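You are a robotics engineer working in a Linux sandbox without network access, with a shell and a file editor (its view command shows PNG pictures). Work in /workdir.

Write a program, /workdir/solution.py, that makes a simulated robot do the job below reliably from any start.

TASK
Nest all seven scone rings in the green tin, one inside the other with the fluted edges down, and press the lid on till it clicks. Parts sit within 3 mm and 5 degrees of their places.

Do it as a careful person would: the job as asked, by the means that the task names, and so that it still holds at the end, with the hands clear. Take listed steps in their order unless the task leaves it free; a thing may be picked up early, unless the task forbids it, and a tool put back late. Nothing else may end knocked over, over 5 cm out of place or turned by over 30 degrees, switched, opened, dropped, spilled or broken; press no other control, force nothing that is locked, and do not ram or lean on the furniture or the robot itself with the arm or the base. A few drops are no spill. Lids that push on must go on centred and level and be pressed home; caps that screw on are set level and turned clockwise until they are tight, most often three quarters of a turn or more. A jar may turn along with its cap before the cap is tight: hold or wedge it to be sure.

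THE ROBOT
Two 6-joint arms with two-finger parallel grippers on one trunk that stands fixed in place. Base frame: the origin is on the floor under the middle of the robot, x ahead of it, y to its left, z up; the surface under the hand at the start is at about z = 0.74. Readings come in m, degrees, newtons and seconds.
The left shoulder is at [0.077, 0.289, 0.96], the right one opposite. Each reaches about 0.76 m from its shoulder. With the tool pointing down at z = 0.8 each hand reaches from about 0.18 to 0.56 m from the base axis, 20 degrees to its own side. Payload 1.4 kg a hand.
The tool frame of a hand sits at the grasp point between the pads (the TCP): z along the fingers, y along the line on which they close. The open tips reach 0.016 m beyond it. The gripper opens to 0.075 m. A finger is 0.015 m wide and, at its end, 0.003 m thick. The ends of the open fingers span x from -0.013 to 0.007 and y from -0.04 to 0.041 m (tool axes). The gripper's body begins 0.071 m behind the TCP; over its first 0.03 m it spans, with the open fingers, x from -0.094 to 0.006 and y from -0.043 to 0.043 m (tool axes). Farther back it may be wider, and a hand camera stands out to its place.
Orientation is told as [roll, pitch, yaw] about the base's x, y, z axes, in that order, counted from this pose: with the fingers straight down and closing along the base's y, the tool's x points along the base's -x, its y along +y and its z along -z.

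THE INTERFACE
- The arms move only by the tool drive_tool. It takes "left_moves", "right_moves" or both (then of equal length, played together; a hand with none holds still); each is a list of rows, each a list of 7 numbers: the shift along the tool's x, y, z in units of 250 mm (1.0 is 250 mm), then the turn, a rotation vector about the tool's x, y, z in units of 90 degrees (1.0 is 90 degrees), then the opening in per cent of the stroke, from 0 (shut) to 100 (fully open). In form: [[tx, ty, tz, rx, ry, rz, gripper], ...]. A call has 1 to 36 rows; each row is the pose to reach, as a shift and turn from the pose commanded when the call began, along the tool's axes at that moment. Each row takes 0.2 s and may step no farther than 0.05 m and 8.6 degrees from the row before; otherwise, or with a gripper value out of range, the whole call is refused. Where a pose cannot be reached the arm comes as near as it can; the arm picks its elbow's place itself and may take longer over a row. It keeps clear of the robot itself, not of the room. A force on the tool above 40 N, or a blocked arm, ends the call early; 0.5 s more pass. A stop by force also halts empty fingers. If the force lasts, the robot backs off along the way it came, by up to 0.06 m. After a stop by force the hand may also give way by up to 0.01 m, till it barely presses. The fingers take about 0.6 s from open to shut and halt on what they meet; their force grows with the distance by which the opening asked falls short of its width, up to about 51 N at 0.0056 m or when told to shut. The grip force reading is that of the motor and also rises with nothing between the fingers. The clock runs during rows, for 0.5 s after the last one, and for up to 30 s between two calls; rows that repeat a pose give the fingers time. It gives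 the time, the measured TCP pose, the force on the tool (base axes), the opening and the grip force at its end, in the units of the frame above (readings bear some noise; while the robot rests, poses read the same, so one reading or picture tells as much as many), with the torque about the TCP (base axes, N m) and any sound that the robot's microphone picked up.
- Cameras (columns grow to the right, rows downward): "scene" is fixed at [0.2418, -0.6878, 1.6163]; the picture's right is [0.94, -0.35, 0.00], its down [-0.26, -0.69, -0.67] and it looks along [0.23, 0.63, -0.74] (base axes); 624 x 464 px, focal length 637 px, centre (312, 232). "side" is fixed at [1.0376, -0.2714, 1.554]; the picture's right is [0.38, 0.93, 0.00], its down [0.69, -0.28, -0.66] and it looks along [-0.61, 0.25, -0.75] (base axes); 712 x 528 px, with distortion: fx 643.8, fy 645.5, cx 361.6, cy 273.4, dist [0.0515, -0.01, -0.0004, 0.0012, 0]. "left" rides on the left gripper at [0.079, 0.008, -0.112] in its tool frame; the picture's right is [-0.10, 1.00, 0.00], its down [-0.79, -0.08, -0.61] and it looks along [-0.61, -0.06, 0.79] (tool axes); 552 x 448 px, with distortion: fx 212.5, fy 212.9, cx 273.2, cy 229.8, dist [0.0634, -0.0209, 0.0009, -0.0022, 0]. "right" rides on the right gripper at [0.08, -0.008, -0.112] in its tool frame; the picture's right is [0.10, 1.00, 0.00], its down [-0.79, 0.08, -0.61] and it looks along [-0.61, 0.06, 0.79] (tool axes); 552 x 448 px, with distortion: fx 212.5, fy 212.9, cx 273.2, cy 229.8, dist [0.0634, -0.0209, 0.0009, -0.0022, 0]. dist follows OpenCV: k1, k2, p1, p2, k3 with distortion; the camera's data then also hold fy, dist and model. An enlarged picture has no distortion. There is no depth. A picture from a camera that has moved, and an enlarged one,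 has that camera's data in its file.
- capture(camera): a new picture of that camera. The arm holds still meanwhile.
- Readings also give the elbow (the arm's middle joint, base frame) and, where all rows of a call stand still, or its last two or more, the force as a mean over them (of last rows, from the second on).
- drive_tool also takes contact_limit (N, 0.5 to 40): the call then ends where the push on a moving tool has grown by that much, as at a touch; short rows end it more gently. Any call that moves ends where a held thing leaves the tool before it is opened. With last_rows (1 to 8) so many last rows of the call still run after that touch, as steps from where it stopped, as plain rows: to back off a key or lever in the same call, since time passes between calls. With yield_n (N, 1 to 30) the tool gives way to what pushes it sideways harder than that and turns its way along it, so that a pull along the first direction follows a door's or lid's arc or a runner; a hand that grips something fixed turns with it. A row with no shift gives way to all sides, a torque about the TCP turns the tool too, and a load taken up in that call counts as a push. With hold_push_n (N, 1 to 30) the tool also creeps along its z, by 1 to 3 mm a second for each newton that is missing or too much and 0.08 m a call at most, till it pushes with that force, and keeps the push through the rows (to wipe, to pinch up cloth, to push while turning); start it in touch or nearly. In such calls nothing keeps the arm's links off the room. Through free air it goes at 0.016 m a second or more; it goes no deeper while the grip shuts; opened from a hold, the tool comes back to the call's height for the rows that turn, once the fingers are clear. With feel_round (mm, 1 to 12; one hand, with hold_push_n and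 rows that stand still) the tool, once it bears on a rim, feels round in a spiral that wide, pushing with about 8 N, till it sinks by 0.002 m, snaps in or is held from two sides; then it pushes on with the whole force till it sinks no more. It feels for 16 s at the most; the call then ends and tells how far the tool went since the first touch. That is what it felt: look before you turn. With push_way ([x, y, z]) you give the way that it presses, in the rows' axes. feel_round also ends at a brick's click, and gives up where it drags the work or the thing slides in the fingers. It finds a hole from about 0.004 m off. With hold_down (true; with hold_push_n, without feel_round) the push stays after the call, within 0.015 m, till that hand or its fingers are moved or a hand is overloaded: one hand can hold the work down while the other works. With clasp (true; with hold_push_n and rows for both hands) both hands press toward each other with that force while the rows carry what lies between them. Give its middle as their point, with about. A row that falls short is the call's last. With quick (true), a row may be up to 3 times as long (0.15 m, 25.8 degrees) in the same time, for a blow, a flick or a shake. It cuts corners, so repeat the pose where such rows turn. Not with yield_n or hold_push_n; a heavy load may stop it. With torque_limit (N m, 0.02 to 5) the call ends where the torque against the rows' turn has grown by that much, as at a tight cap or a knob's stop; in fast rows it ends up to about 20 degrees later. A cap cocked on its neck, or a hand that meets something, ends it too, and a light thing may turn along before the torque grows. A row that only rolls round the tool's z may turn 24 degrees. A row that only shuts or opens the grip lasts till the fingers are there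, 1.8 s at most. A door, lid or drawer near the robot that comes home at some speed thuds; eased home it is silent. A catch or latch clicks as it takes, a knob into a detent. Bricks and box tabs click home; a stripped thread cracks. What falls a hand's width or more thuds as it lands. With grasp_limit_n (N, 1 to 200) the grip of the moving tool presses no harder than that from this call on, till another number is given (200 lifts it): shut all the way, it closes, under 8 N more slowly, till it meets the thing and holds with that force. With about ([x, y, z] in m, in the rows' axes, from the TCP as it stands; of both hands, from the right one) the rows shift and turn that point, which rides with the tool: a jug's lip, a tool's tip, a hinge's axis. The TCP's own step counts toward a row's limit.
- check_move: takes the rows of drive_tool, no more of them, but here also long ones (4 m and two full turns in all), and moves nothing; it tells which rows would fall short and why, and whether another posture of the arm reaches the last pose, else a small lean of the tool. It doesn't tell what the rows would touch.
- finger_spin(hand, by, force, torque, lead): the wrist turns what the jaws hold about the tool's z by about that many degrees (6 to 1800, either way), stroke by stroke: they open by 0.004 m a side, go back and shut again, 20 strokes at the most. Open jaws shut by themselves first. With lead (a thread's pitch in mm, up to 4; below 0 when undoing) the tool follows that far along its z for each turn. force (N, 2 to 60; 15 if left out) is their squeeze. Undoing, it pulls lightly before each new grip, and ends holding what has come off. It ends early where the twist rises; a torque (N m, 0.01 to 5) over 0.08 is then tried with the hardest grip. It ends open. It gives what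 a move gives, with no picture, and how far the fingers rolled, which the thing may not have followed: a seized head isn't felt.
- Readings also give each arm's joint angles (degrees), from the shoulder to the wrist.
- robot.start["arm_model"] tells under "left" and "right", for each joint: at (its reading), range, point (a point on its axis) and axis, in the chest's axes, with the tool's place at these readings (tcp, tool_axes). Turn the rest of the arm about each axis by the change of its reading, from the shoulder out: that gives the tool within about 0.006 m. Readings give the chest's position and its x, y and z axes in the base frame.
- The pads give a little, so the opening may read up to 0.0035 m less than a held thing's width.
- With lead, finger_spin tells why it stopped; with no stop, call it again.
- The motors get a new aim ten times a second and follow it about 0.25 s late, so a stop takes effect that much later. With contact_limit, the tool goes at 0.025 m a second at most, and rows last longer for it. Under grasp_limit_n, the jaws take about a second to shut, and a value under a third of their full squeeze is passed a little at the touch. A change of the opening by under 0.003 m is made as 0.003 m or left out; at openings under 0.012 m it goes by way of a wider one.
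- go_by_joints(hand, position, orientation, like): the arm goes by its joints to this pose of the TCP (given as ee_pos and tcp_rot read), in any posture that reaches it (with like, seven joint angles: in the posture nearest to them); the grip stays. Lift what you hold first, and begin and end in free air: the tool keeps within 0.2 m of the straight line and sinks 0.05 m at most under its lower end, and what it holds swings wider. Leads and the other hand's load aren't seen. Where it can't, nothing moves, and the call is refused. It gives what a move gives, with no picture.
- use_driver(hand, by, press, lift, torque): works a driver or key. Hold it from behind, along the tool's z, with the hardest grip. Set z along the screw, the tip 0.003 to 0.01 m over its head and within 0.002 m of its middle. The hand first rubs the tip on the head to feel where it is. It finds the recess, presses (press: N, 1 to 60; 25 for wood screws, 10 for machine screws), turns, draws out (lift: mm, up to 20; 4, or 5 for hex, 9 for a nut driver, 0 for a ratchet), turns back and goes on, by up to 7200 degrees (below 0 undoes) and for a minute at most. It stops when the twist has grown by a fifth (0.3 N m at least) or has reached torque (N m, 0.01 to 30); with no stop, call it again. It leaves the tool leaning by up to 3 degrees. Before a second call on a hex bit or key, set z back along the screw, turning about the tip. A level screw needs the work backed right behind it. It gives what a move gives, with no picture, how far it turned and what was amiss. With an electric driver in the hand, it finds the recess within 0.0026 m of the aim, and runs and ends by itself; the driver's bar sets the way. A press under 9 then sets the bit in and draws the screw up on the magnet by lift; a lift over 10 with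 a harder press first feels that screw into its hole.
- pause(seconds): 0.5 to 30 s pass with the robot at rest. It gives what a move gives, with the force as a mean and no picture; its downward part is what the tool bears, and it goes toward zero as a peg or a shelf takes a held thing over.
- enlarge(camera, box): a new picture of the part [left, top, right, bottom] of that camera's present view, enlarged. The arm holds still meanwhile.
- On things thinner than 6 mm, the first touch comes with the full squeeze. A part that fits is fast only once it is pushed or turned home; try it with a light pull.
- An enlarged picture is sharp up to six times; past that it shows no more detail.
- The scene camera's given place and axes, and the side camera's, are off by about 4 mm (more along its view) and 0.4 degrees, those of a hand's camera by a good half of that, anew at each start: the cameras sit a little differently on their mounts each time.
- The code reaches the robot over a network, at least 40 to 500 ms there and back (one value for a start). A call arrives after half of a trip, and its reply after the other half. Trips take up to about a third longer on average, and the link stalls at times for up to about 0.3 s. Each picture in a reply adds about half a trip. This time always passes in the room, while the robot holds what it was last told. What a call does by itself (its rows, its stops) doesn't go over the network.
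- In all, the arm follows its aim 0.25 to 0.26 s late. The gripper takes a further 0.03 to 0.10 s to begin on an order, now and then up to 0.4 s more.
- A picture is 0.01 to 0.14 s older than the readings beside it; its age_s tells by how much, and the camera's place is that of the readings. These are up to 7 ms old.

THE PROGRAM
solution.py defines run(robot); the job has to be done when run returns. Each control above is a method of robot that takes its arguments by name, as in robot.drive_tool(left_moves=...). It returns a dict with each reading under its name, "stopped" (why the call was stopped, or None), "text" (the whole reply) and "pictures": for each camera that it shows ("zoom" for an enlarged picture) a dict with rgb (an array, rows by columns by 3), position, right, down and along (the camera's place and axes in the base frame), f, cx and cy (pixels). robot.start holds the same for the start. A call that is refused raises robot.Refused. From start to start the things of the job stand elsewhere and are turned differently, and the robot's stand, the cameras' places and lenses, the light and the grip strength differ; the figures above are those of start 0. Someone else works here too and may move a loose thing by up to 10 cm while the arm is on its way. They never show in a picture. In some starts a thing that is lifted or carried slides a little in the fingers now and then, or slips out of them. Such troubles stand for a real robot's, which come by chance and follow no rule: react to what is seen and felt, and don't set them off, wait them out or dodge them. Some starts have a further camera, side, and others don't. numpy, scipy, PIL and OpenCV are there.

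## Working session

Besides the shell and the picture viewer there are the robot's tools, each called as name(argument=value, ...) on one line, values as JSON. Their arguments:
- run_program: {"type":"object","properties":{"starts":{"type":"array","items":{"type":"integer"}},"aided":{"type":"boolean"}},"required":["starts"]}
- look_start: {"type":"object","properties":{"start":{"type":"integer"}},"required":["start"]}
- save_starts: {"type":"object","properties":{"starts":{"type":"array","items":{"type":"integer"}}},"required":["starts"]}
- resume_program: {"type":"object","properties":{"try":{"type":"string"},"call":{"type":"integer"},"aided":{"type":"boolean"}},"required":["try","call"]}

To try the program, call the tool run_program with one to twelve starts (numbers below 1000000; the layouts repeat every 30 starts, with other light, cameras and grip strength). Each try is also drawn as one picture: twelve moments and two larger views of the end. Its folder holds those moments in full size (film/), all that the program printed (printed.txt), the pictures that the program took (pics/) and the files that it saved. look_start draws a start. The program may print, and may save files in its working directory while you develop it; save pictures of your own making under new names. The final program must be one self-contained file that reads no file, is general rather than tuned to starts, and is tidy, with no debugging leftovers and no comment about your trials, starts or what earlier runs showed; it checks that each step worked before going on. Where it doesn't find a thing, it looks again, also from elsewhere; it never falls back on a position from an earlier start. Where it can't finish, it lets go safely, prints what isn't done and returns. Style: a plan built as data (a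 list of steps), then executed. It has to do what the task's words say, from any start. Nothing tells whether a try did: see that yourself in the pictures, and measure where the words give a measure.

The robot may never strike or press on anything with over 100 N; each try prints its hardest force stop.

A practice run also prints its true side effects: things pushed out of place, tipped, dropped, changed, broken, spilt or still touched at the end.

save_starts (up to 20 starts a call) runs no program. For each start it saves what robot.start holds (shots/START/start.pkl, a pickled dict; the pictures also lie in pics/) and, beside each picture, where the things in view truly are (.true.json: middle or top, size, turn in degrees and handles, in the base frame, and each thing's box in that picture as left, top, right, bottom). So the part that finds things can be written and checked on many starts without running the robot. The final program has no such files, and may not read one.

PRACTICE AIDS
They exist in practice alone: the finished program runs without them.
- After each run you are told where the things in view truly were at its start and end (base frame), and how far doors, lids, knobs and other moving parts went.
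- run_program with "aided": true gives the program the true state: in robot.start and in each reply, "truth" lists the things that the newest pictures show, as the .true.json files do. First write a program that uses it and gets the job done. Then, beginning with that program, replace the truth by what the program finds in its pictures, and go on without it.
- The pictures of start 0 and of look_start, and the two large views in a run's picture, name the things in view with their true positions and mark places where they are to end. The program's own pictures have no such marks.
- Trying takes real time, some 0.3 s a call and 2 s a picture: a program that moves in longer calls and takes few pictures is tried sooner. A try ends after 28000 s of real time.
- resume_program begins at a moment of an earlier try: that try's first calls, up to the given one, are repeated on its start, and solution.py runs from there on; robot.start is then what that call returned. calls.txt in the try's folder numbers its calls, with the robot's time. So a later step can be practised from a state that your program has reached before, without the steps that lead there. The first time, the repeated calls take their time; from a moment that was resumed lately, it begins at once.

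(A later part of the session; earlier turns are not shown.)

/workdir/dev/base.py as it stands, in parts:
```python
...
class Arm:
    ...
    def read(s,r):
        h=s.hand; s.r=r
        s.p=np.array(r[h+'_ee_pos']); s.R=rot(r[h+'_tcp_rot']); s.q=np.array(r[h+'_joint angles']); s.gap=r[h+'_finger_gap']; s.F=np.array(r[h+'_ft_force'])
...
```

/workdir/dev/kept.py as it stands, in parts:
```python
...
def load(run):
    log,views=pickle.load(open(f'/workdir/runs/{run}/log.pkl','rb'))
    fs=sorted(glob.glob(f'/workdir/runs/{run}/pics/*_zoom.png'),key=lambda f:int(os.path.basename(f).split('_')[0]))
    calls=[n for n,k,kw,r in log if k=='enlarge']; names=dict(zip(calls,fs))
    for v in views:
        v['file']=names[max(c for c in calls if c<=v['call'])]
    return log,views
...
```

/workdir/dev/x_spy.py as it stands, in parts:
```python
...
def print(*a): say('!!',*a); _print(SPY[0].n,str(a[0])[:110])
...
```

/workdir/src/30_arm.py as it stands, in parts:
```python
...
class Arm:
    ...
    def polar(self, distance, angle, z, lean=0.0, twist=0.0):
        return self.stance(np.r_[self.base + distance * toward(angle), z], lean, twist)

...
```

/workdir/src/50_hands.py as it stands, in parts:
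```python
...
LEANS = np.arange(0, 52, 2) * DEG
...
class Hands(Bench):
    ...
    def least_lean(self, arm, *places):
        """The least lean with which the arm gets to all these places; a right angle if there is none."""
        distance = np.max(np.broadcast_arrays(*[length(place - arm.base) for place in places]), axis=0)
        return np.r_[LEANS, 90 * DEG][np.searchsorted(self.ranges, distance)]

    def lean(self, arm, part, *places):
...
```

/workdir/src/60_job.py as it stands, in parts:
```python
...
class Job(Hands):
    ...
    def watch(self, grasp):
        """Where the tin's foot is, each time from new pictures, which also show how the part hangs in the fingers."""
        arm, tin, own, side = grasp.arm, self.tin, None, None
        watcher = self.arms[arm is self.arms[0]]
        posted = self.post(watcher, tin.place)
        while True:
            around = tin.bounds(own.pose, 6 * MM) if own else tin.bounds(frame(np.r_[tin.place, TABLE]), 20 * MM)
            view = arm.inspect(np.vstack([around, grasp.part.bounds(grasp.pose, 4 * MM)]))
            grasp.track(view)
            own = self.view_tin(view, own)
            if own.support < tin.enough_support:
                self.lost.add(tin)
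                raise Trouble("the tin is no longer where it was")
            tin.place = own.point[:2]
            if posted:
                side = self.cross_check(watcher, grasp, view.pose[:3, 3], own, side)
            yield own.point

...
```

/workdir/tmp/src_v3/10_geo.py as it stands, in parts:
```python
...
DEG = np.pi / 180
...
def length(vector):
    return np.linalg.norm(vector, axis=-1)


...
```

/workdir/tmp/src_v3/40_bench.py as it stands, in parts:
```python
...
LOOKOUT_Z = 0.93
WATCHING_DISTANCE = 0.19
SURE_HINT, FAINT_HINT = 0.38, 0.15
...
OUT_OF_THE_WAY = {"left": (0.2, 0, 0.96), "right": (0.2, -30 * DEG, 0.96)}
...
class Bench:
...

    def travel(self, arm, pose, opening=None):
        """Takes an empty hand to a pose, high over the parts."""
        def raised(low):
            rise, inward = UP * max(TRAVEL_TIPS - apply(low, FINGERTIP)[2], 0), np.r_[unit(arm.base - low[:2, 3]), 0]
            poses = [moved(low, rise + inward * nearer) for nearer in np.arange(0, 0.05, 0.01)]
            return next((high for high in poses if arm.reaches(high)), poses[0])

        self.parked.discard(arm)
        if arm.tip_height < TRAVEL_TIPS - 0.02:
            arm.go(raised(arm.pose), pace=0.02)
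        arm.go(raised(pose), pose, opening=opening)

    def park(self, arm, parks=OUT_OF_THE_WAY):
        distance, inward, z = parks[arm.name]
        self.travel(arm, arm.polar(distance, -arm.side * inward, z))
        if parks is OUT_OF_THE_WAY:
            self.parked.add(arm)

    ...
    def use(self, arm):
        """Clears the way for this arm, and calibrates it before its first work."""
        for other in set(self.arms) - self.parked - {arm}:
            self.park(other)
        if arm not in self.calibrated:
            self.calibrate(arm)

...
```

```bash
cd /workdir; python - <<'E'
import pickle,numpy as np
np.set_printoptions(precision=3,suppress=True,linewidth=200)
log,views=pickle.load(open('runs/033_start137/log.pkl','rb'))
for n,k,kw,r in log:
    if 360<=n<=405:
        h=[a.split('_')[0] for a in kw if 'moves' in a]
        if k=='drive_tool':
            h=h[0]; print(n,k,h,len(kw[h+'_moves']),np.array(r[h+'_ee_pos']),r[h+'_tcp_rot'],r[h+'_joint angles'],r['stopped'], r['text'][:260].replace('\n',' | ') if 'out of reach' in r['text'] else '')
        elif k=='check_move': print(n,k,h,r['text'][:200].replace('\n',' | '))
E
awk '$1>=360 && $1<=392' runs/033_start137/trace.txt | cut -c1-150 | grep -v learn
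```

```text
361 drive_tool right 7 [ 0.519 -0.099  0.811] [-2.4, -9.8, 25.1] [24.4, 61.8, 0.0, 48.6, 59.7, 92.3, -0.6] None 
363 check_move ['right'] every row is in reach
364 drive_tool right 3 [ 0.518 -0.098  0.838] [-2.4, -9.3, 25.2] [24.6, 61.8, 0.0, 42.5, 66.3, 92.3, -0.6] None 
365 drive_tool right 9 [0.391 0.148 0.827] [-2.2, -21.9, 54.5] [54.2, 63.4, 0.0, 43.0, 51.7, 92.1, -0.3] None 
367 drive_tool right 9 [ 0.5   -0.103  0.825] [-2.4, -9.8, 25.3] [25.0, 54.9, 0.0, 58.6, 56.6, 92.4, -0.4] None 
369 drive_tool right 14 [ 0.233 -0.404  0.962] [-2.5, 2.4, -29.0] [-29.1, -3.4, 0.0, 112.4, 73.4, 92.5, -0.1] None 
370 drive_tool left 6 [0.332 0.182 0.932] [-0.4, -12.2, -22.1] [23.2, 4.5, 0.0, 109.9, 53.4, 89.8, 1.0] None 
372 drive_tool left 3 [0.333 0.181 0.932] [-0.1, -12.1, -22.3] [23.5, 4.8, 0.0, 109.7, 53.4, 90.1, 1.1] None 
377 drive_tool left 4 [0.272 0.183 0.932] [-0.2, -7.9, -27.6] [28.6, -3.4, 0.0, 118.1, 57.4, 90.0, 1.0] None 
379 drive_tool left 7 [0.26  0.298 0.961] [0.2, -0.3, 0.7] [0.3, -6.2, 0.0, 114.6, 71.2, 90.2, 1.0] None 
380 check_move ['right'] right hand would fall short: row 17, 18, 19 (row 17: the arm would meet the other arm; short by 0.028 m and 1.0 degrees; no clear posture reaches the last pose from here; it does with the tool turned 
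381 check_move ['right'] right hand would fall short: row 19, 20, 21 (row 19: the arm would meet the other arm; short by 0.026 m and 2.0 degrees; no clear posture reaches the last pose from here; it does with the tool turned 
382 check_move ['right'] right hand would fall short: row 16, 17, 18 (row 16: the arm would meet the other arm; short by 0.03 m and 1.0 degrees; no clear posture reaches the last pose from here; it does with the tool turned b
383 check_move ['right'] right hand would fall short: row 21, 22, 23 (row 21: the arm would meet the other arm; short by 0.028 m and 3.0 degrees; another posture of the arm reaches the last pose)
384 check_move ['right'] right hand would fall short: row 18, 19, 20 (row 18: the arm would meet the other arm; short by 0.027 m and 1.0 degrees; no clear posture reaches the last pose from here; it does with the tool turned 
385 check_move ['right'] right hand would fall short: row 18, 19, 20, 21 (row 18: the arm would meet the other arm; short by 0.031 m and 2.0 degrees; no clear posture reaches the last pose from here; it does with the tool tur
386 check_move ['right'] right hand would fall short: row 23, 24, 25, 26 (row 23: the arm would meet the other arm; short by 0.026 m and 4.0 degrees; another posture of the arm reaches the last pose)
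387 check_move ['right'] right hand would fall short: row 20, 21, 22, 23, 24, 25 (row 20: the arm would meet the other arm; short by 0.008 m and 1.0 degrees; no clear posture reaches the last pose from here; it does with the 
388 check_move ['right'] right hand would fall short: row 25, 26, 27, 28, 29 (row 25: the arm would meet the other arm; short by 0.027 m and 5.0 degrees; another posture of the arm reaches the last pose)
389 drive_tool right 19 [0.297 0.131 0.849] [-2.6, -14.2, 43.4] [61.9, 52.5, 0.0, 57.6, 57.2, 97.0, 18.1] None clock: 446.7 | left_ee_pos: [0.2602, 0.2988, 0.9615] | left_tcp_rot: [0.1, -0.3, 0.8] | left_ft_force: [-0.7, 0.1, -0.5] | left_wrist_torque: [0.01, -0.01, -0.04] | left_finger_gap: 0.0746 | left_grip_force: 0.1 | left_joint angles: [0.2, -6.2, 0.0, 114.6, 71.3, 90.1, 1.0] | 
390 drive_tool right 10 [ 0.501 -0.101  0.827] [-2.9, -10.0, 25.1] [25.2, 55.0, 0.0, 57.9, 57.1, 92.9, 0.1] None 
392 drive_tool right 15 [ 0.232 -0.401  0.967] [-2.9, 1.8, -29.3] [-28.4, -4.5, 0.0, 112.4, 74.0, 92.8, 0.9] None 
393 drive_tool left 7 [0.271 0.183 0.933] [-0.4, -7.9, -27.6] [28.6, -3.6, 0.0, 118.0, 57.7, 89.7, 1.0] None 
395 drive_tool left 7 [0.26  0.301 0.961] [0.1, -0.3, 1.0] [-0.3, -6.2, 0.0, 114.6, 71.3, 90.2, 0.8] None 
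396 check_move ['right'] right hand would fall short: row 19, 20, 21 (row 19: the arm would meet the other arm; short by 0.028 m and 2.0 degrees; another posture of the arm reaches the last pose)
397 check_move ['right'] right hand would fall short: row 16, 17, 18 (row 16: the arm would meet the other arm; short by 0.032 m and 1.0 degrees; no clear posture reaches the last pose from here; it does with the tool turned 
398 check_move ['right'] right hand would fall short: row 21, 22, 23, 24 (row 21: the arm would meet the other arm; short by 0.03 m and 3.0 degrees; another posture of the arm reaches the last pose)
399 check_move ['right'] right hand would fall short: row 18, 19, 20 (row 18: the arm would meet the other arm; short by 0.029 m and 1.0 degrees; no clear posture reaches the last pose from here; it does with the tool turned 
400 check_move ['right'] right hand would fall short: row 17, 18, 19 (row 17: the arm would meet the other arm; short by 0.029 m and 1.0 degrees; no clear posture reaches the last pose from here; it does with the tool turned 
401 check_move ['right'] right hand would fall short: row 18, 19, 20, 21 (row 18: the arm would meet the other arm; short by 0.034 m and 2.0 degrees; no clear posture reaches the last pose from here; it does with the tool tur
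402 check_move ['right'] right hand would fall short: row 23, 24, 25, 26 (row 23: the arm would meet the other arm; short by 0.029 m and 4.0 degrees; another posture of the arm reaches the last pose)
403 check_move ['right'] right hand would fall short: row 20, 21, 22, 23, 24, 25 (row 20: the arm would meet the other arm; short by 0.01 m and 1.0 degrees; no clear posture reaches the last pose from here; it does with the t
404 check_move ['right'] right hand would fall short: row 25, 26, 27, 28, 29 (row 25: the arm would meet the other arm; short by 0.03 m and 5.0 degrees; another posture of the arm reaches the last pose)
405 drive_tool right 21 [0.299 0.131 0.843] [-1.5, -12.0, 80.4] [61.8, 53.9, 0.0, 56.2, 57.9, 87.6, -18.2] None clock: 464.9 | left_ee_pos: [0.2601, 0.3007, 0.9615] | left_tcp_rot: [0.1, -0.3, 1.0] | left_ft_force: [-0.3, 0.6, -0.5] | left_wrist_torque: [0.02, -0.05, -0.02] | left_finger_gap: 0.0746 | left_grip_force: 0.1 | left_joint angles: [-0.3, -6.2, 0.0, 114.6, 71.3, 90.1, 0.7]
360   sight spot_tin tin sup 0.45 d [2.2 0.6 6.7] z 6.7 tilt [0.  0.2] vs true [ 6.6 -0.5]
360   tin sup 0.44 90(0.79) 80(0.79) 70(0.66)
360   nudged 70 True 90:[ 0.1 -0.5]/[0. 0.] 80:[0.8 0.7]/[1. 1.] 70:[-0.4 -0.1]/[0. 0.]
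362   sight spot_tin tin sup 0.43 d [1.8 1.2 6.8] z 6.8 tilt [0.2 0.1] vs true [6.1 0.1]
362   tin sup 0.43 90(0.79) 80(0.79) 70(0.65)
362   nudged 70 True 90:[ 0.1 -0.4]/[0. 0.] 80:[0.9 0.7]/[1. 1.] 70:[-0.4 -0. ]/[0. 0.]
362 NUDGED 70 [-0.4 -0. ] [0. 0.]
362 RECENTRED 80 90:[0. 0.] 80:[1. 1.] 70:[0. 0.]
366   sight follow 60 sup 0.08 d [  0.1 -15.4   2.3] z 2.3 tilt [-0.  0.] vs true [ 77.7 -25.4]
366 !! Could not nest the 60 mm ring: the 60 mm ring is no longer where it was.
368   sight spot_tin tin sup 0.43 d [-0.1  1.2  5.3] z 5.3 tilt [0.1 0.2] vs true [4.2 0.2]
368   tin sup 0.43 90(0.80) 80(0.80) 70(0.66) 60(0.22)
368 seated 60 False 90:[ 0.1 -0.4]/[0. 0.] 80:[0.9 0.7]/[1. 1.] 70:[-0.4 -0. ]/[0. 0.]
371   sight glance 60 sup 0.04 d [ -6.2 -29.8  -5.1] z -5.1 tilt [-0.  0.] vs true [ 85.4 -41.8]
378   sight glance 60 sup 0.64 d [-1.3 -0.5  1. ] z 1.0 tilt [0.7 0.3] vs true [-1.6 -1.4]
389 !! Could not nest the 60 mm ring: the right arm stopped short (out of reach).
391   sight spot_tin tin sup 0.43 d [0.2 1.3 5.7] z 5.7 tilt [0.2 0.1] vs true [4.6 0.2]
391   tin sup 0.43 90(0.79) 80(0.79) 70(0.67) 60(0.23)
391 seated 60 False 90:[ 0.1 -0.4]/[0. 0.] 80:[0.9 0.7]/[1. 1.] 70:[-0.4 -0. ]/[0. 0.]
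```

```bash
cd /workdir; grep -H -E 'SHOVED|RECENTRED' runs/033*/trace.txt | sed 's/runs.033_start//; s/.trace.txt//' | cut -c1-170; awk '$1>=300 && $1<=330' runs/033_start138/trace.txt | grep -v sight | cut -c1-160
```

```text
118:266 SHOVED 80 90:[-0.4 -0.4] 80:[-1.3 -2.6] 70:[-2.7 -5.2]
118:310 RECENTRED 80 90:[0. 0.] 80:[1. 0.] 70:[0. 1.]
118:559 SHOVED 40 90:[-0.4 -0.3] 80:[ 0.3 -0.5] 70:[0.1 0.2] 60:[-0.4  0.1] 50:[ 0.1 -0.6] 40:[-1.  -3.4] 30:[-1.5 -6.5]
118:601 RECENTRED 40 90:[0. 0.] 80:[1. 0.] 70:[0. 1.] 60:[0. 0.] 50:[0. 0.] 40:[2. 1.] 30:[0. 1.]
128:313 SHOVED 80 90:[-0.3  0.6] 80:[-1.9 -1.9] 70:[-4.4 -3.4]
128:359 RECENTRED 80 90:[0. 1.] 80:[0. 0.] 70:[0. 0.]
128:574 SHOVED 60 90:[-0.1  0.7] 80:[-0.  -0.5] 70:[-0.3 -0.1] 60:[1.  3.2] 50:[2.4 6.4] 40:[4.2 9.7] 30:[ 3.4 12.1]
128:674 RECENTRED 60 90:[0. 1.] 80:[0. 0.] 70:[0. 0.] 60:[-1.  0.] 50:[ 1. -1.] 40:[0. 1.] 30:[0. 0.]
137:320 SHOVED 80 90:[ 0.1 -0.4] 80:[2.9 1. ] 70:[6.  2.7]
137:362 RECENTRED 80 90:[0. 0.] 80:[1. 1.] 70:[0. 0.]
138:296 SHOVED 80 90:[-0.7 -0.8] 80:[-1.5 -3.8] 70:[-2.1 -6.4]
138:738 SHOVED 60 90:[-0.5 -0.7] 80:[0.3 0.3] 70:[0.1 0.6] 60:[-2.1 -1.7] 50:[-4.6 -3.4] 40:[-7.9 -5.3] 30:[-10.7  -6.8]
138:846 RECENTRED 60 90:[-1. -1.] 80:[0. 0.] 70:[0. 0.] 60:[0. 0.] 50:[-1. -1.] 40:[1. 0.] 30:[ 0. -1.]
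154:291 SHOVED 80 90:[-0.4  0.7] 80:[-3.5  0.2] 70:[-7.   0.9]
154:333 RECENTRED 80 90:[0. 1.] 80:[0. 0.] 70:[0. 0.]
154:551 SHOVED 40 90:[-0.3  0.6] 80:[-0.4 -0.3] 70:[-0.2 -0. ] 60:[0.2 0.8] 50:[-1.3  0.1] 40:[-4.3 -0.5] 30:[-7.3 -1.1]
154:589 RECENTRED 40 90:[0. 1.] 80:[0. 0.] 70:[0. 0.] 60:[0. 1.] 50:[-1.  0.] 40:[ 0. -1.] 30:[-1.  0.]
158:302 SHOVED 80 90:[-1.1 -0.8] 80:[-4.  -1.4] 70:[-6.8 -2.5]
158:344 RECENTRED 80 90:[-2. -1.] 80:[1. 0.] 70:[0. 0.]
158:600 SHOVED 60 90:[-1.  -0.8] 80:[ 1.9 -0.4] 70:[0.2 0.1] 60:[-1.7  2.5] 50:[-4.5  4.7] 40:[-6.   7.7] 30:[-8.2 10.5]
158:700 RECENTRED 60 90:[-2. -1.] 80:[1. 0.] 70:[0. 0.] 60:[0. 0.] 50:[-2. -1.] 40:[0. 1.] 30:[-1.  2.]
301   tin sup 0.43 90(0.74) 80(0.73) 70(0.68)
301   nudged 70 True 90:[-0.6 -0.9]/[-1. -1.] 80:[-1.4 -3.9]/[-2. -4.] 70:[-2.2 -6.8]/[-3. -7.]
303   tin sup 0.43 90(0.74) 80(0.72) 70(0.67)
303   nudged 70 True 90:[-0.6 -0.9]/[-1. -1.] 80:[-1.3 -3.9]/[-2. -4.] 70:[-2.2 -6.8]/[-3. -7.]
305   tin sup 0.42 90(0.74) 80(0.72) 70(0.67)
305   nudged 70 True 90:[-0.5 -1. ]/[-1. -1.] 80:[-1.3 -4. ]/[-2. -4.] 70:[-2.2 -7. ]/[-3. -7.]
307   tin sup 0.43 90(0.73) 80(0.73) 70(0.67)
307   nudged 70 True 90:[-0.6 -1. ]/[-1. -1.] 80:[-1.4 -3.9]/[-2. -4.] 70:[-2.2 -6.9]/[-3. -7.]
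309   tin sup 0.42 90(0.73) 80(0.71) 70(0.69)
309   nudged 70 True 90:[-0.6 -0.9]/[-1. -1.] 80:[-1.4 -3.9]/[-2. -4.] 70:[-2.2 -6.8]/[-3. -7.]
311   tin sup 0.43 90(0.73) 80(0.72) 70(0.69)
311   nudged 70 True 90:[-0.6 -0.9]/[-1. -1.] 80:[-1.4 -3.9]/[-2. -4.] 70:[-2.2 -6.8]/[-3. -7.]
313   tin sup 0.42 90(0.73) 80(0.72) 70(0.69)
313   nudged 70 True 90:[-0.5 -1. ]/[-1. -1.] 80:[-1.3 -4. ]/[-2. -4.] 70:[-2.2 -6.8]/[-3. -7.]
315   tin sup 0.42 90(0.73) 80(0.75) 70(0.72)
315   nudged 70 True 90:[-0.5 -1. ]/[-1. -1.] 80:[-1.2 -3.8]/[-2. -4.] 70:[-1.5 -6.1]/[-2. -6.]
317   tin sup 0.43 90(0.72) 80(0.73) 70(0.67)
317   nudged 70 True 90:[-0.6 -0.8]/[-1. -1.] 80:[-1.3 -3.8]/[-2. -4.] 70:[ 0.5 -2.6]/[ 0. -3.]
319   tin sup 0.44 90(0.75) 80(0.73) 70(0.65)
319   nudged 70 True 90:[-0.5 -0.8]/[-1. -1.] 80:[-0.9 -3.4]/[-1. -4.] 70:[ 1.2 -0.6]/[ 1. -1.]
321   tin sup 0.43 90(0.69) 80(0.66) 70(0.29)
321   nudged 70 False 90:[-0.5 -0.8]/[-1. -1.] 80:[-0.9 -3.4]/[2. 0.] 70:[ 1.2 -0.6]/[3. 1.]
321 !! Could not centre the 70 mm ring: the 70 mm ring does not show clearly in the tin.
324   tin sup 0.44 90(0.73) 80(0.69) 70(0.65)
324   nudged 70 True 90:[-0.5 -0.7]/[-1. -1.] 80:[2.3 0.5]/[2. 0.] 70:[3.6 3.3]/[4. 3.]
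326   tin sup 0.43 90(0.71) 80(0.70) 70(0.65)
326   nudged 70 True 90:[-0.5 -0.8]/[-1. -1.] 80:[2.3 0.5]/[2. 0.] 70:[3.6 3.2]/[4. 3.]
328   tin sup 0.43 90(0.70) 80(0.69) 70(0.64)
328   nudged 70 True 90:[-0.5 -0.8]/[-1. -1.] 80:[2.3 0.4]/[2. 0.] 70:[3.6 3.2]/[4. 3.]
330   tin sup 0.44 90(0.72) 80(0.72) 70(0.68)
330   nudged 70 True 90:[-0.5 -0.8]/[-1. -1.] 80:[2.3 0.4]/[2. 0.] 70:[3.6 3.2]/[4. 3.]
```

```bash
cd /workdir; python - <<'E'
import pickle,glob,numpy as np,re
np.set_printoptions(precision=3,suppress=True,linewidth=200)
log,views=pickle.load(open('runs/033_start154/log.pkl','rb'))
for n,k,kw,r in log:
    if 333<=n<=362:
        h=[a.split('_')[0] for a in kw if 'moves' in a]
        if k=='drive_tool':
            h=h[0]; print(n,h,len(kw[h+'_moves']),np.array(r[h+'_ee_pos']),r[h+'_tcp_rot'],r[h+'_joint angles'],[t for t in r['text'].split('\n') if 'out of reach' in t])
        elif k=='check_move': print(n,k,h,r['text'][:160].replace('\n',' | '))
for f in sorted(glob.glob('runs/03[13]*/log.pkl')):
    log,views=pickle.load(open(f,'rb')); c=[(n,re.findall(r'row \d+: ([^;]*)',r['text'])[:1]) for n,k,kw,r in log if k=='check_move' and 'fall short' in r['text']]
    if c: print(f[5:-8],len(c),c[:3])
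E
awk '$1>=625 && $1<=668' runs/033_start138/trace.txt | grep -v 'spot_tin' | cut -c1-170
```

```text
334 check_move ['left'] every row is in reach
335 left 3 [0.451 0.166 0.853] [-0.1, -13.0, -21.1] [19.0, 33.2, 0.0, 90.1, 43.8, 89.5, -2.0] []
336 left 16 [0.231 0.329 0.833] [-2.2, -12.4, 69.7] [-12.8, -15.9, 0.0, 152.1, 35.0, 99.1, 56.0] []
338 left 6 [0.227 0.329 0.813] [-1.8, -12.3, 69.6] [-12.9, -12.5, 0.0, 155.5, 28.8, 99.3, 55.8] []
340 left 6 [0.227 0.329 0.813] [-1.7, -12.3, 69.6] [-12.9, -12.5, 0.0, 155.5, 28.8, 99.3, 55.8] ["left hand out of reach, approached as far as the arm can: row 1 (row 1: the arm would meet the robot's body; short by 0.003 m and 0.0 degrees)"]
341 left 3 [0.225 0.329 0.844] [-1.4, -12.1, 69.5] [-13.0, -18.3, 0.0, 151.0, 39.3, 99.3, 55.8] []
342 left 18 [0.479 0.162 0.838] [0.4, -14.3, -20.2] [18.4, 39.1, 0.0, 84.0, 42.6, 89.9, -1.8] []
344 left 9 [0.299 0.348 0.928] [0.0, -2.1, 9.4] [-11.2, 2.8, 0.0, 113.3, 61.8, 89.9, -1.8] []
346 check_move ['left'] left hand would fall short: row 13, 14 (row 13: the arm would meet the robot's body; short by 0.008 m and 0.0 degrees; no clear posture reaches the last pose fr
347 check_move ['left'] left hand would fall short: row 13, 14 (row 13: the arm would meet the robot's body; short by 0.005 m and 0.0 degrees; no clear posture reaches the last pose fr
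348 check_move ['left'] left hand would fall short: row 10, 11 (row 10: the arm would meet the robot's body; short by 0.012 m and 0.0 degrees; no clear posture reaches the last pose fr
349 check_move ['left'] left hand would fall short: row 7, 8, 9, 10, 11 (row 7: the arm would meet the robot's body; short by 0.008 m and 1.0 degrees; no clear posture reaches the last
350 check_move ['left'] left hand would fall short: row 11 (row 11: the arm would meet the robot's body; short by 0.013 m and 0.0 degrees; no clear posture reaches the last pose from h
351 check_move ['left'] left hand would fall short: row 7, 8, 9, 10, 11 (row 7: the arm would meet the robot's body; short by 0.006 m and 1.0 degrees; another posture of the arm reache
352 check_move ['left'] every row is in reach
353 left 3 [0.298 0.349 0.929] [-0.2, -2.1, 9.4] [-11.3, 2.5, 0.0, 113.3, 62.0, 89.7, -2.0] []
356 left 11 [0.231 0.339 0.831] [1.8, -13.7, -30.8] [-10.9, -15.8, 0.0, 152.8, 31.5, 82.3, -40.7] []
357 left 6 [0.23  0.338 0.809] [1.6, -13.7, -30.9] [-10.7, -11.4, 0.0, 156.1, 23.9, 82.2, -40.6] []
358 left 5 [0.229 0.337 0.794] [1.4, -13.7, -30.8] [-10.6, -7.6, 0.0, 158.0, 18.3, 82.0, -40.5] []
359 left 4 [0.229 0.337 0.784] [1.3, -13.7, -30.9] [-10.6, -4.9, 0.0, 158.9, 14.7, 82.0, -40.5] []
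360 left 3 [0.23  0.336 0.782] [1.6, -14.0, -30.9] [-10.3, -4.5, 0.0, 159.5, 13.3, 82.1, -40.1] []
361 left 2 [0.23  0.337 0.782] [1.6, -14.0, -30.8] [-10.6, -4.4, 0.0, 159.4, 13.3, 82.0, -40.3] []
362 left 14 [0.229 0.335 0.844] [1.7, -13.7, -30.8] [-9.9, -18.5, 0.0, 151.0, 35.9, 82.4, -39.7] []
031_start132 3 [(384, ["the arm would meet the robot's body"]), (385, ["the arm would meet the robot's body"]), (386, ["the arm would meet the robot's body"])]
031_start154 6 [(290, ["the arm would meet the robot's body"]), (291, ["the arm would meet the robot's body"]), (292, ["the arm would meet the robot's body"])]
033_start137 45 [(380, ['the arm would meet the other arm']), (381, ['the arm would meet the other arm']), (382, ['the arm would meet the other arm'])]
033_start154 6 [(346, ["the arm would meet the robot's body"]), (347, ["the arm would meet the robot's body"]), (348, ["the arm would meet the robot's body"])]
627   sight follow 30 sup 0.69 d [ 4.9 -0.6  8.3] z 8.3 tilt [0.2 0. ] vs true [ 1.3 -1. ]
629   sight follow 30 sup 0.68 d [ 0.3 -1.5  2.6] z 9.0 tilt [0.4 0. ] vs true [ 1.8 -1.7]
631   sight follow 30 sup 0.66 d [-1.8 -0.9  2.6] z 9.1 tilt [ 0.4 -0. ] vs true [ 0.7 -1.2]
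633   sight follow 30 sup 0.63 d [1.  1.2 0.2] z 6.7 tilt [-0.2 -0.6] vs true [2.4 1.8]
635   sight follow 30 sup 0.63 d [0.8 1.1 0. ] z 6.7 tilt [-0.1 -0.8] vs true [2.8 2. ]
638 picked 30 right lean 12 gap 28.6 grip_height 24.7 tilt [ 0.2 -0. ]
640 post left True [308.   60.1 932.2] tin [460.1 -87.8]
641   sight track 30 sup 0.35 d [1.5 0.6 0.9] z 73.6 tilt [-5.9 -0.7] vs true [3.8 3.1]
641   tin sup 0.41 z 4.5 mid [ 0.7  2.9 67.1] err [ 2.2 -0.2 -1.9] tilt [-1.5  0.1] 1 F [-3.  -0.4 -0.3]
642     cross left tin 0.49 held 0.00 by [0. 0. 0.] err [ 2.2 -0.2 -1.9]
644   sight track 30 sup 0.45 d [ 4.9  3.3 -2.5] z 50.9 tilt [-5.3 -2.5] vs true [7.5 6.5]
644   tin sup 0.45 z 4.4 mid [-0.4 -0.5 48.5] err [ 2.1  0.5 -1.5] tilt [-1.1 -0. ] 0 F [1.4 1.4 1.9]
645     cross left tin 0.48 held 0.00 by [0. 0. 0.] err [ 2.1  0.5 -1.5]
647   tin sup 0.45 z 4.5 mid [-3.7 -0.4 38.2] err [ 1.8 -0.  -1.8] tilt [ 1.2 -0. ] 2 F [-1.9 -1.3  0.2]
648     cross left tin 0.49 held 0.00 by [0. 0. 0.] err [ 1.8 -0.  -1.8]
650   tin sup 0.45 z 4.8 mid [-0.3 -0.2 37.9] err [ 2.2  0.7 -1.1] tilt [ 0.8 -0. ] 1 F [11.7  5.  -0.7]
651     cross left tin 0.49 held 0.00 by [0. 0. 0.] err [ 2.2  0.7 -1.1]
653   tin sup 0.45 z 4.4 mid [-1.6 -0.9 34.4] err [ 1.7 -0.5 -1.6] tilt [ 0.9 -0. ] 1 F [3.2 1.9 2.4]
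654     cross left tin 0.49 held 0.00 by [0. 0. 0.] err [ 1.7 -0.5 -1.6]
656   tin sup 0.45 z 4.3 mid [-1.6 -0.9 34.5] err [ 0.8 -0.  -1.5] tilt [ 1.3 -0. ] 1 F [-2.  -0.3  2.6]
657     cross left tin 0.48 held 0.00 by [0. 0. 0.] err [ 0.8 -0.  -1.5]
657 !! Could not nest the 30 mm ring: something is in the right hand's way.
665 put down 30 [350.  90.]
668   tin sup 0.42 90(0.77) 80(0.79) 70(0.79) 60(0.79) 50(0.79) 40(0.72) 30(0.25)
668 seated 30 False 90:[-0.6 -0.6]/[-1. -1.] 80:[0.3 0.4]/[0. 0.] 70:[0.2 0.8]/[0. 0.] 60:[-0.3 -0.6]/[ 0. -1.] 50:[ 0.3 -0.2]/[ 0. -1.] 40:[-0.2  0.5]/[0. 0.]
```

```bash
cd /workdir; python - <<'E'
def sub(f,a,b):
    s=open(f).read(); assert s.count(a)==1,(f,a,s.count(a)); open(f,'w').write(s.replace(a,b))
f='src/50_hands.py'
sub(f,'''        distance = np.max(np.broadcast_arrays(*[length(place - arm.base) for place in places]), axis=0)
        return np.r_[LEANS, 90 * DEG][np.searchsorted(self.ranges, distance)]
''','''        idle = self.parking(self.other(arm))[:2, 3]
        distances = [np.where(length(place - idle) < HANDS_APART, np.inf, length(place - arm.base)) for place in places]
        return np.r_[LEANS, 90 * DEG][np.searchsorted(self.ranges, np.max(np.broadcast_arrays(*distances), axis=0))]
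''')
f='src/40_bench.py'
s=open(f).read().replace('WATCHING_DISTANCE','HANDS_APART'); open(f,'w').write(s)
sub(f,'''    def travel(self, arm''','''    def other(self, arm):
        return self.arms[arm is self.arms[0]]

    def travel(self, arm''')
sub(f,'''    def park(self, arm, parks=OUT_OF_THE_WAY):
        distance, inward, z = parks[arm.name]
        self.travel(arm, arm.polar(distance, -arm.side * inward, z))
''','''    def parking(self, arm, parks=OUT_OF_THE_WAY):
        distance, inward, z = parks[arm.name]
        return arm.polar(distance, -arm.side * inward, z)

    def park(self, arm, parks=OUT_OF_THE_WAY):
        self.travel(arm, self.parking(arm, parks))
''')
sub(f,'''        for other in set(self.arms) - self.parked - {arm}:
            self.park(other)
''','''        if self.other(arm) not in self.parked:
            self.park(self.other(arm))
''')
sub('src/60_job.py','watcher = self.arms[arm is self.arms[0]]','watcher = self.other(arm)')
E
./mk.sh dev/x_spy.py; python tmp/lay2.py | cut -c1-110
```

```text
0 [570. -84.] aw 22.8 best 2.3 -> [400.  40.] aw 2.3 room 20 reach [0.43, 0.48]
1 [539. -62.] aw 20.0 best 1.0 -> [340. -50.] aw 1.5 room 34 reach [0.45, 0.38]
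2 [436. 119.] aw 4.0 best 2.9  reach [0.42, 0.56]
3 [ 463. -109.] aw 2.0 best 0.2  reach [0.57, 0.45]
4 [730. 188.] aw 45.8 best 0.0 -> [500. 330.] aw 0.0 room 41 reach [0.44, 0.77]
5 [460. -45.] aw 7.9 best 1.0 -> [360.  20.] aw 1.0 room 43 reach [0.41, 0.44]
6 [298. 147.] aw 1.0 best 1.0  reach [0.28, 0.51]
7 [527. -70.] aw 18.1 best 2.3 -> [ 460. -100.] aw 4.0 room 50 reach [0.57, 0.45]
8 [592. 326.] aw 18.5 best 2.0 -> [510. 300.] aw 2.0 room 62 reach [0.45, 0.75]
9 [503.  75.] aw 13.3 best 2.0 -> [390.   0.] aw 2.0 room 45 reach [0.45, 0.45]
10 [ 480. -116.] aw 4.7 best 1.0 -> [360.  20.] aw 1.0 room 39 reach [0.41, 0.44]
11 [ 307. -120.] aw 3.0 best 0.0 -> [360. -30.] aw 0.0 room 63 reach [0.45, 0.4]
12 [432. 346.] aw 2.0 best 2.0  reach [0.37, 0.75]
13 [ 372. -196.] aw 4.0 best 1.7  reach [0.59, 0.33]
14 [ 577. -123.] aw 21.3 best 2.0 -> [420. -70.] aw 2.0 room 21 reach [0.52, 0.43]
15 [495. -60.] aw 13.4 best 1.5 -> [400.  10.] aw 1.5 room 19 reach [0.45, 0.46]
16 [ 509. -146.] aw 8.0 best 2.6 -> [ 480. -150.] aw 3.0 room 63 reach [0.62, 0.45]
17 [ 597. -140.] aw 24.1 best 2.0 -> [ 500. -100.] aw 8.7 room 19 reach [0.59, 0.48]
18 [459. -91.] aw 5.1 best 3.4  reach [0.56, 0.45]
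19 [ 367. -121.] aw 4.0 best 3.6  reach [0.52, 0.36]
20 [293.  62.] aw 2.5 best 2.0  reach [0.33, 0.43]
21 [519. 114.] aw 11.1 best 2.0 -> [480. 140.] aw 2.0 room 29 reach [0.45, 0.61]
22 [509. 192.] aw 4.3 best 0.1 -> [490. 190.] aw 2.0 room 88 reach [0.44, 0.65]
23 [ 582. -127.] aw 22.0 best 2.0 -> [ 490. -180.] aw 2.0 room 16 reach [0.64, 0.45]
24 [484. 195.] aw 5.0 best 3.4  reach [0.44, 0.65]
25 [458. -15.] aw 9.8 best 1.0 -> [390.   0.] aw 1.0 room 40 reach [0.45, 0.45]
26 [514. -80.] aw 12.9 best 0.0 -> [330.   0.] aw 0.0 room 41 reach [0.4, 0.4]
27 [450. -65.] aw 4.1 best 1.5  reach [0.53, 0.46]
28 [316. 404.] aw 1.7 best 1.0  reach [0.28, 0.75]
29 [480. -76.] aw 9.2 best 1.0 -> [360.  40.] aw 1.4 room 33 reach [0.4, 0.45]
[467. 475. 482. 491. 500. 507. 516. 525. 533. 542. 551. 560. 568. 577. 586. 595. 604. 612. 621. 630. 637. 646.
```

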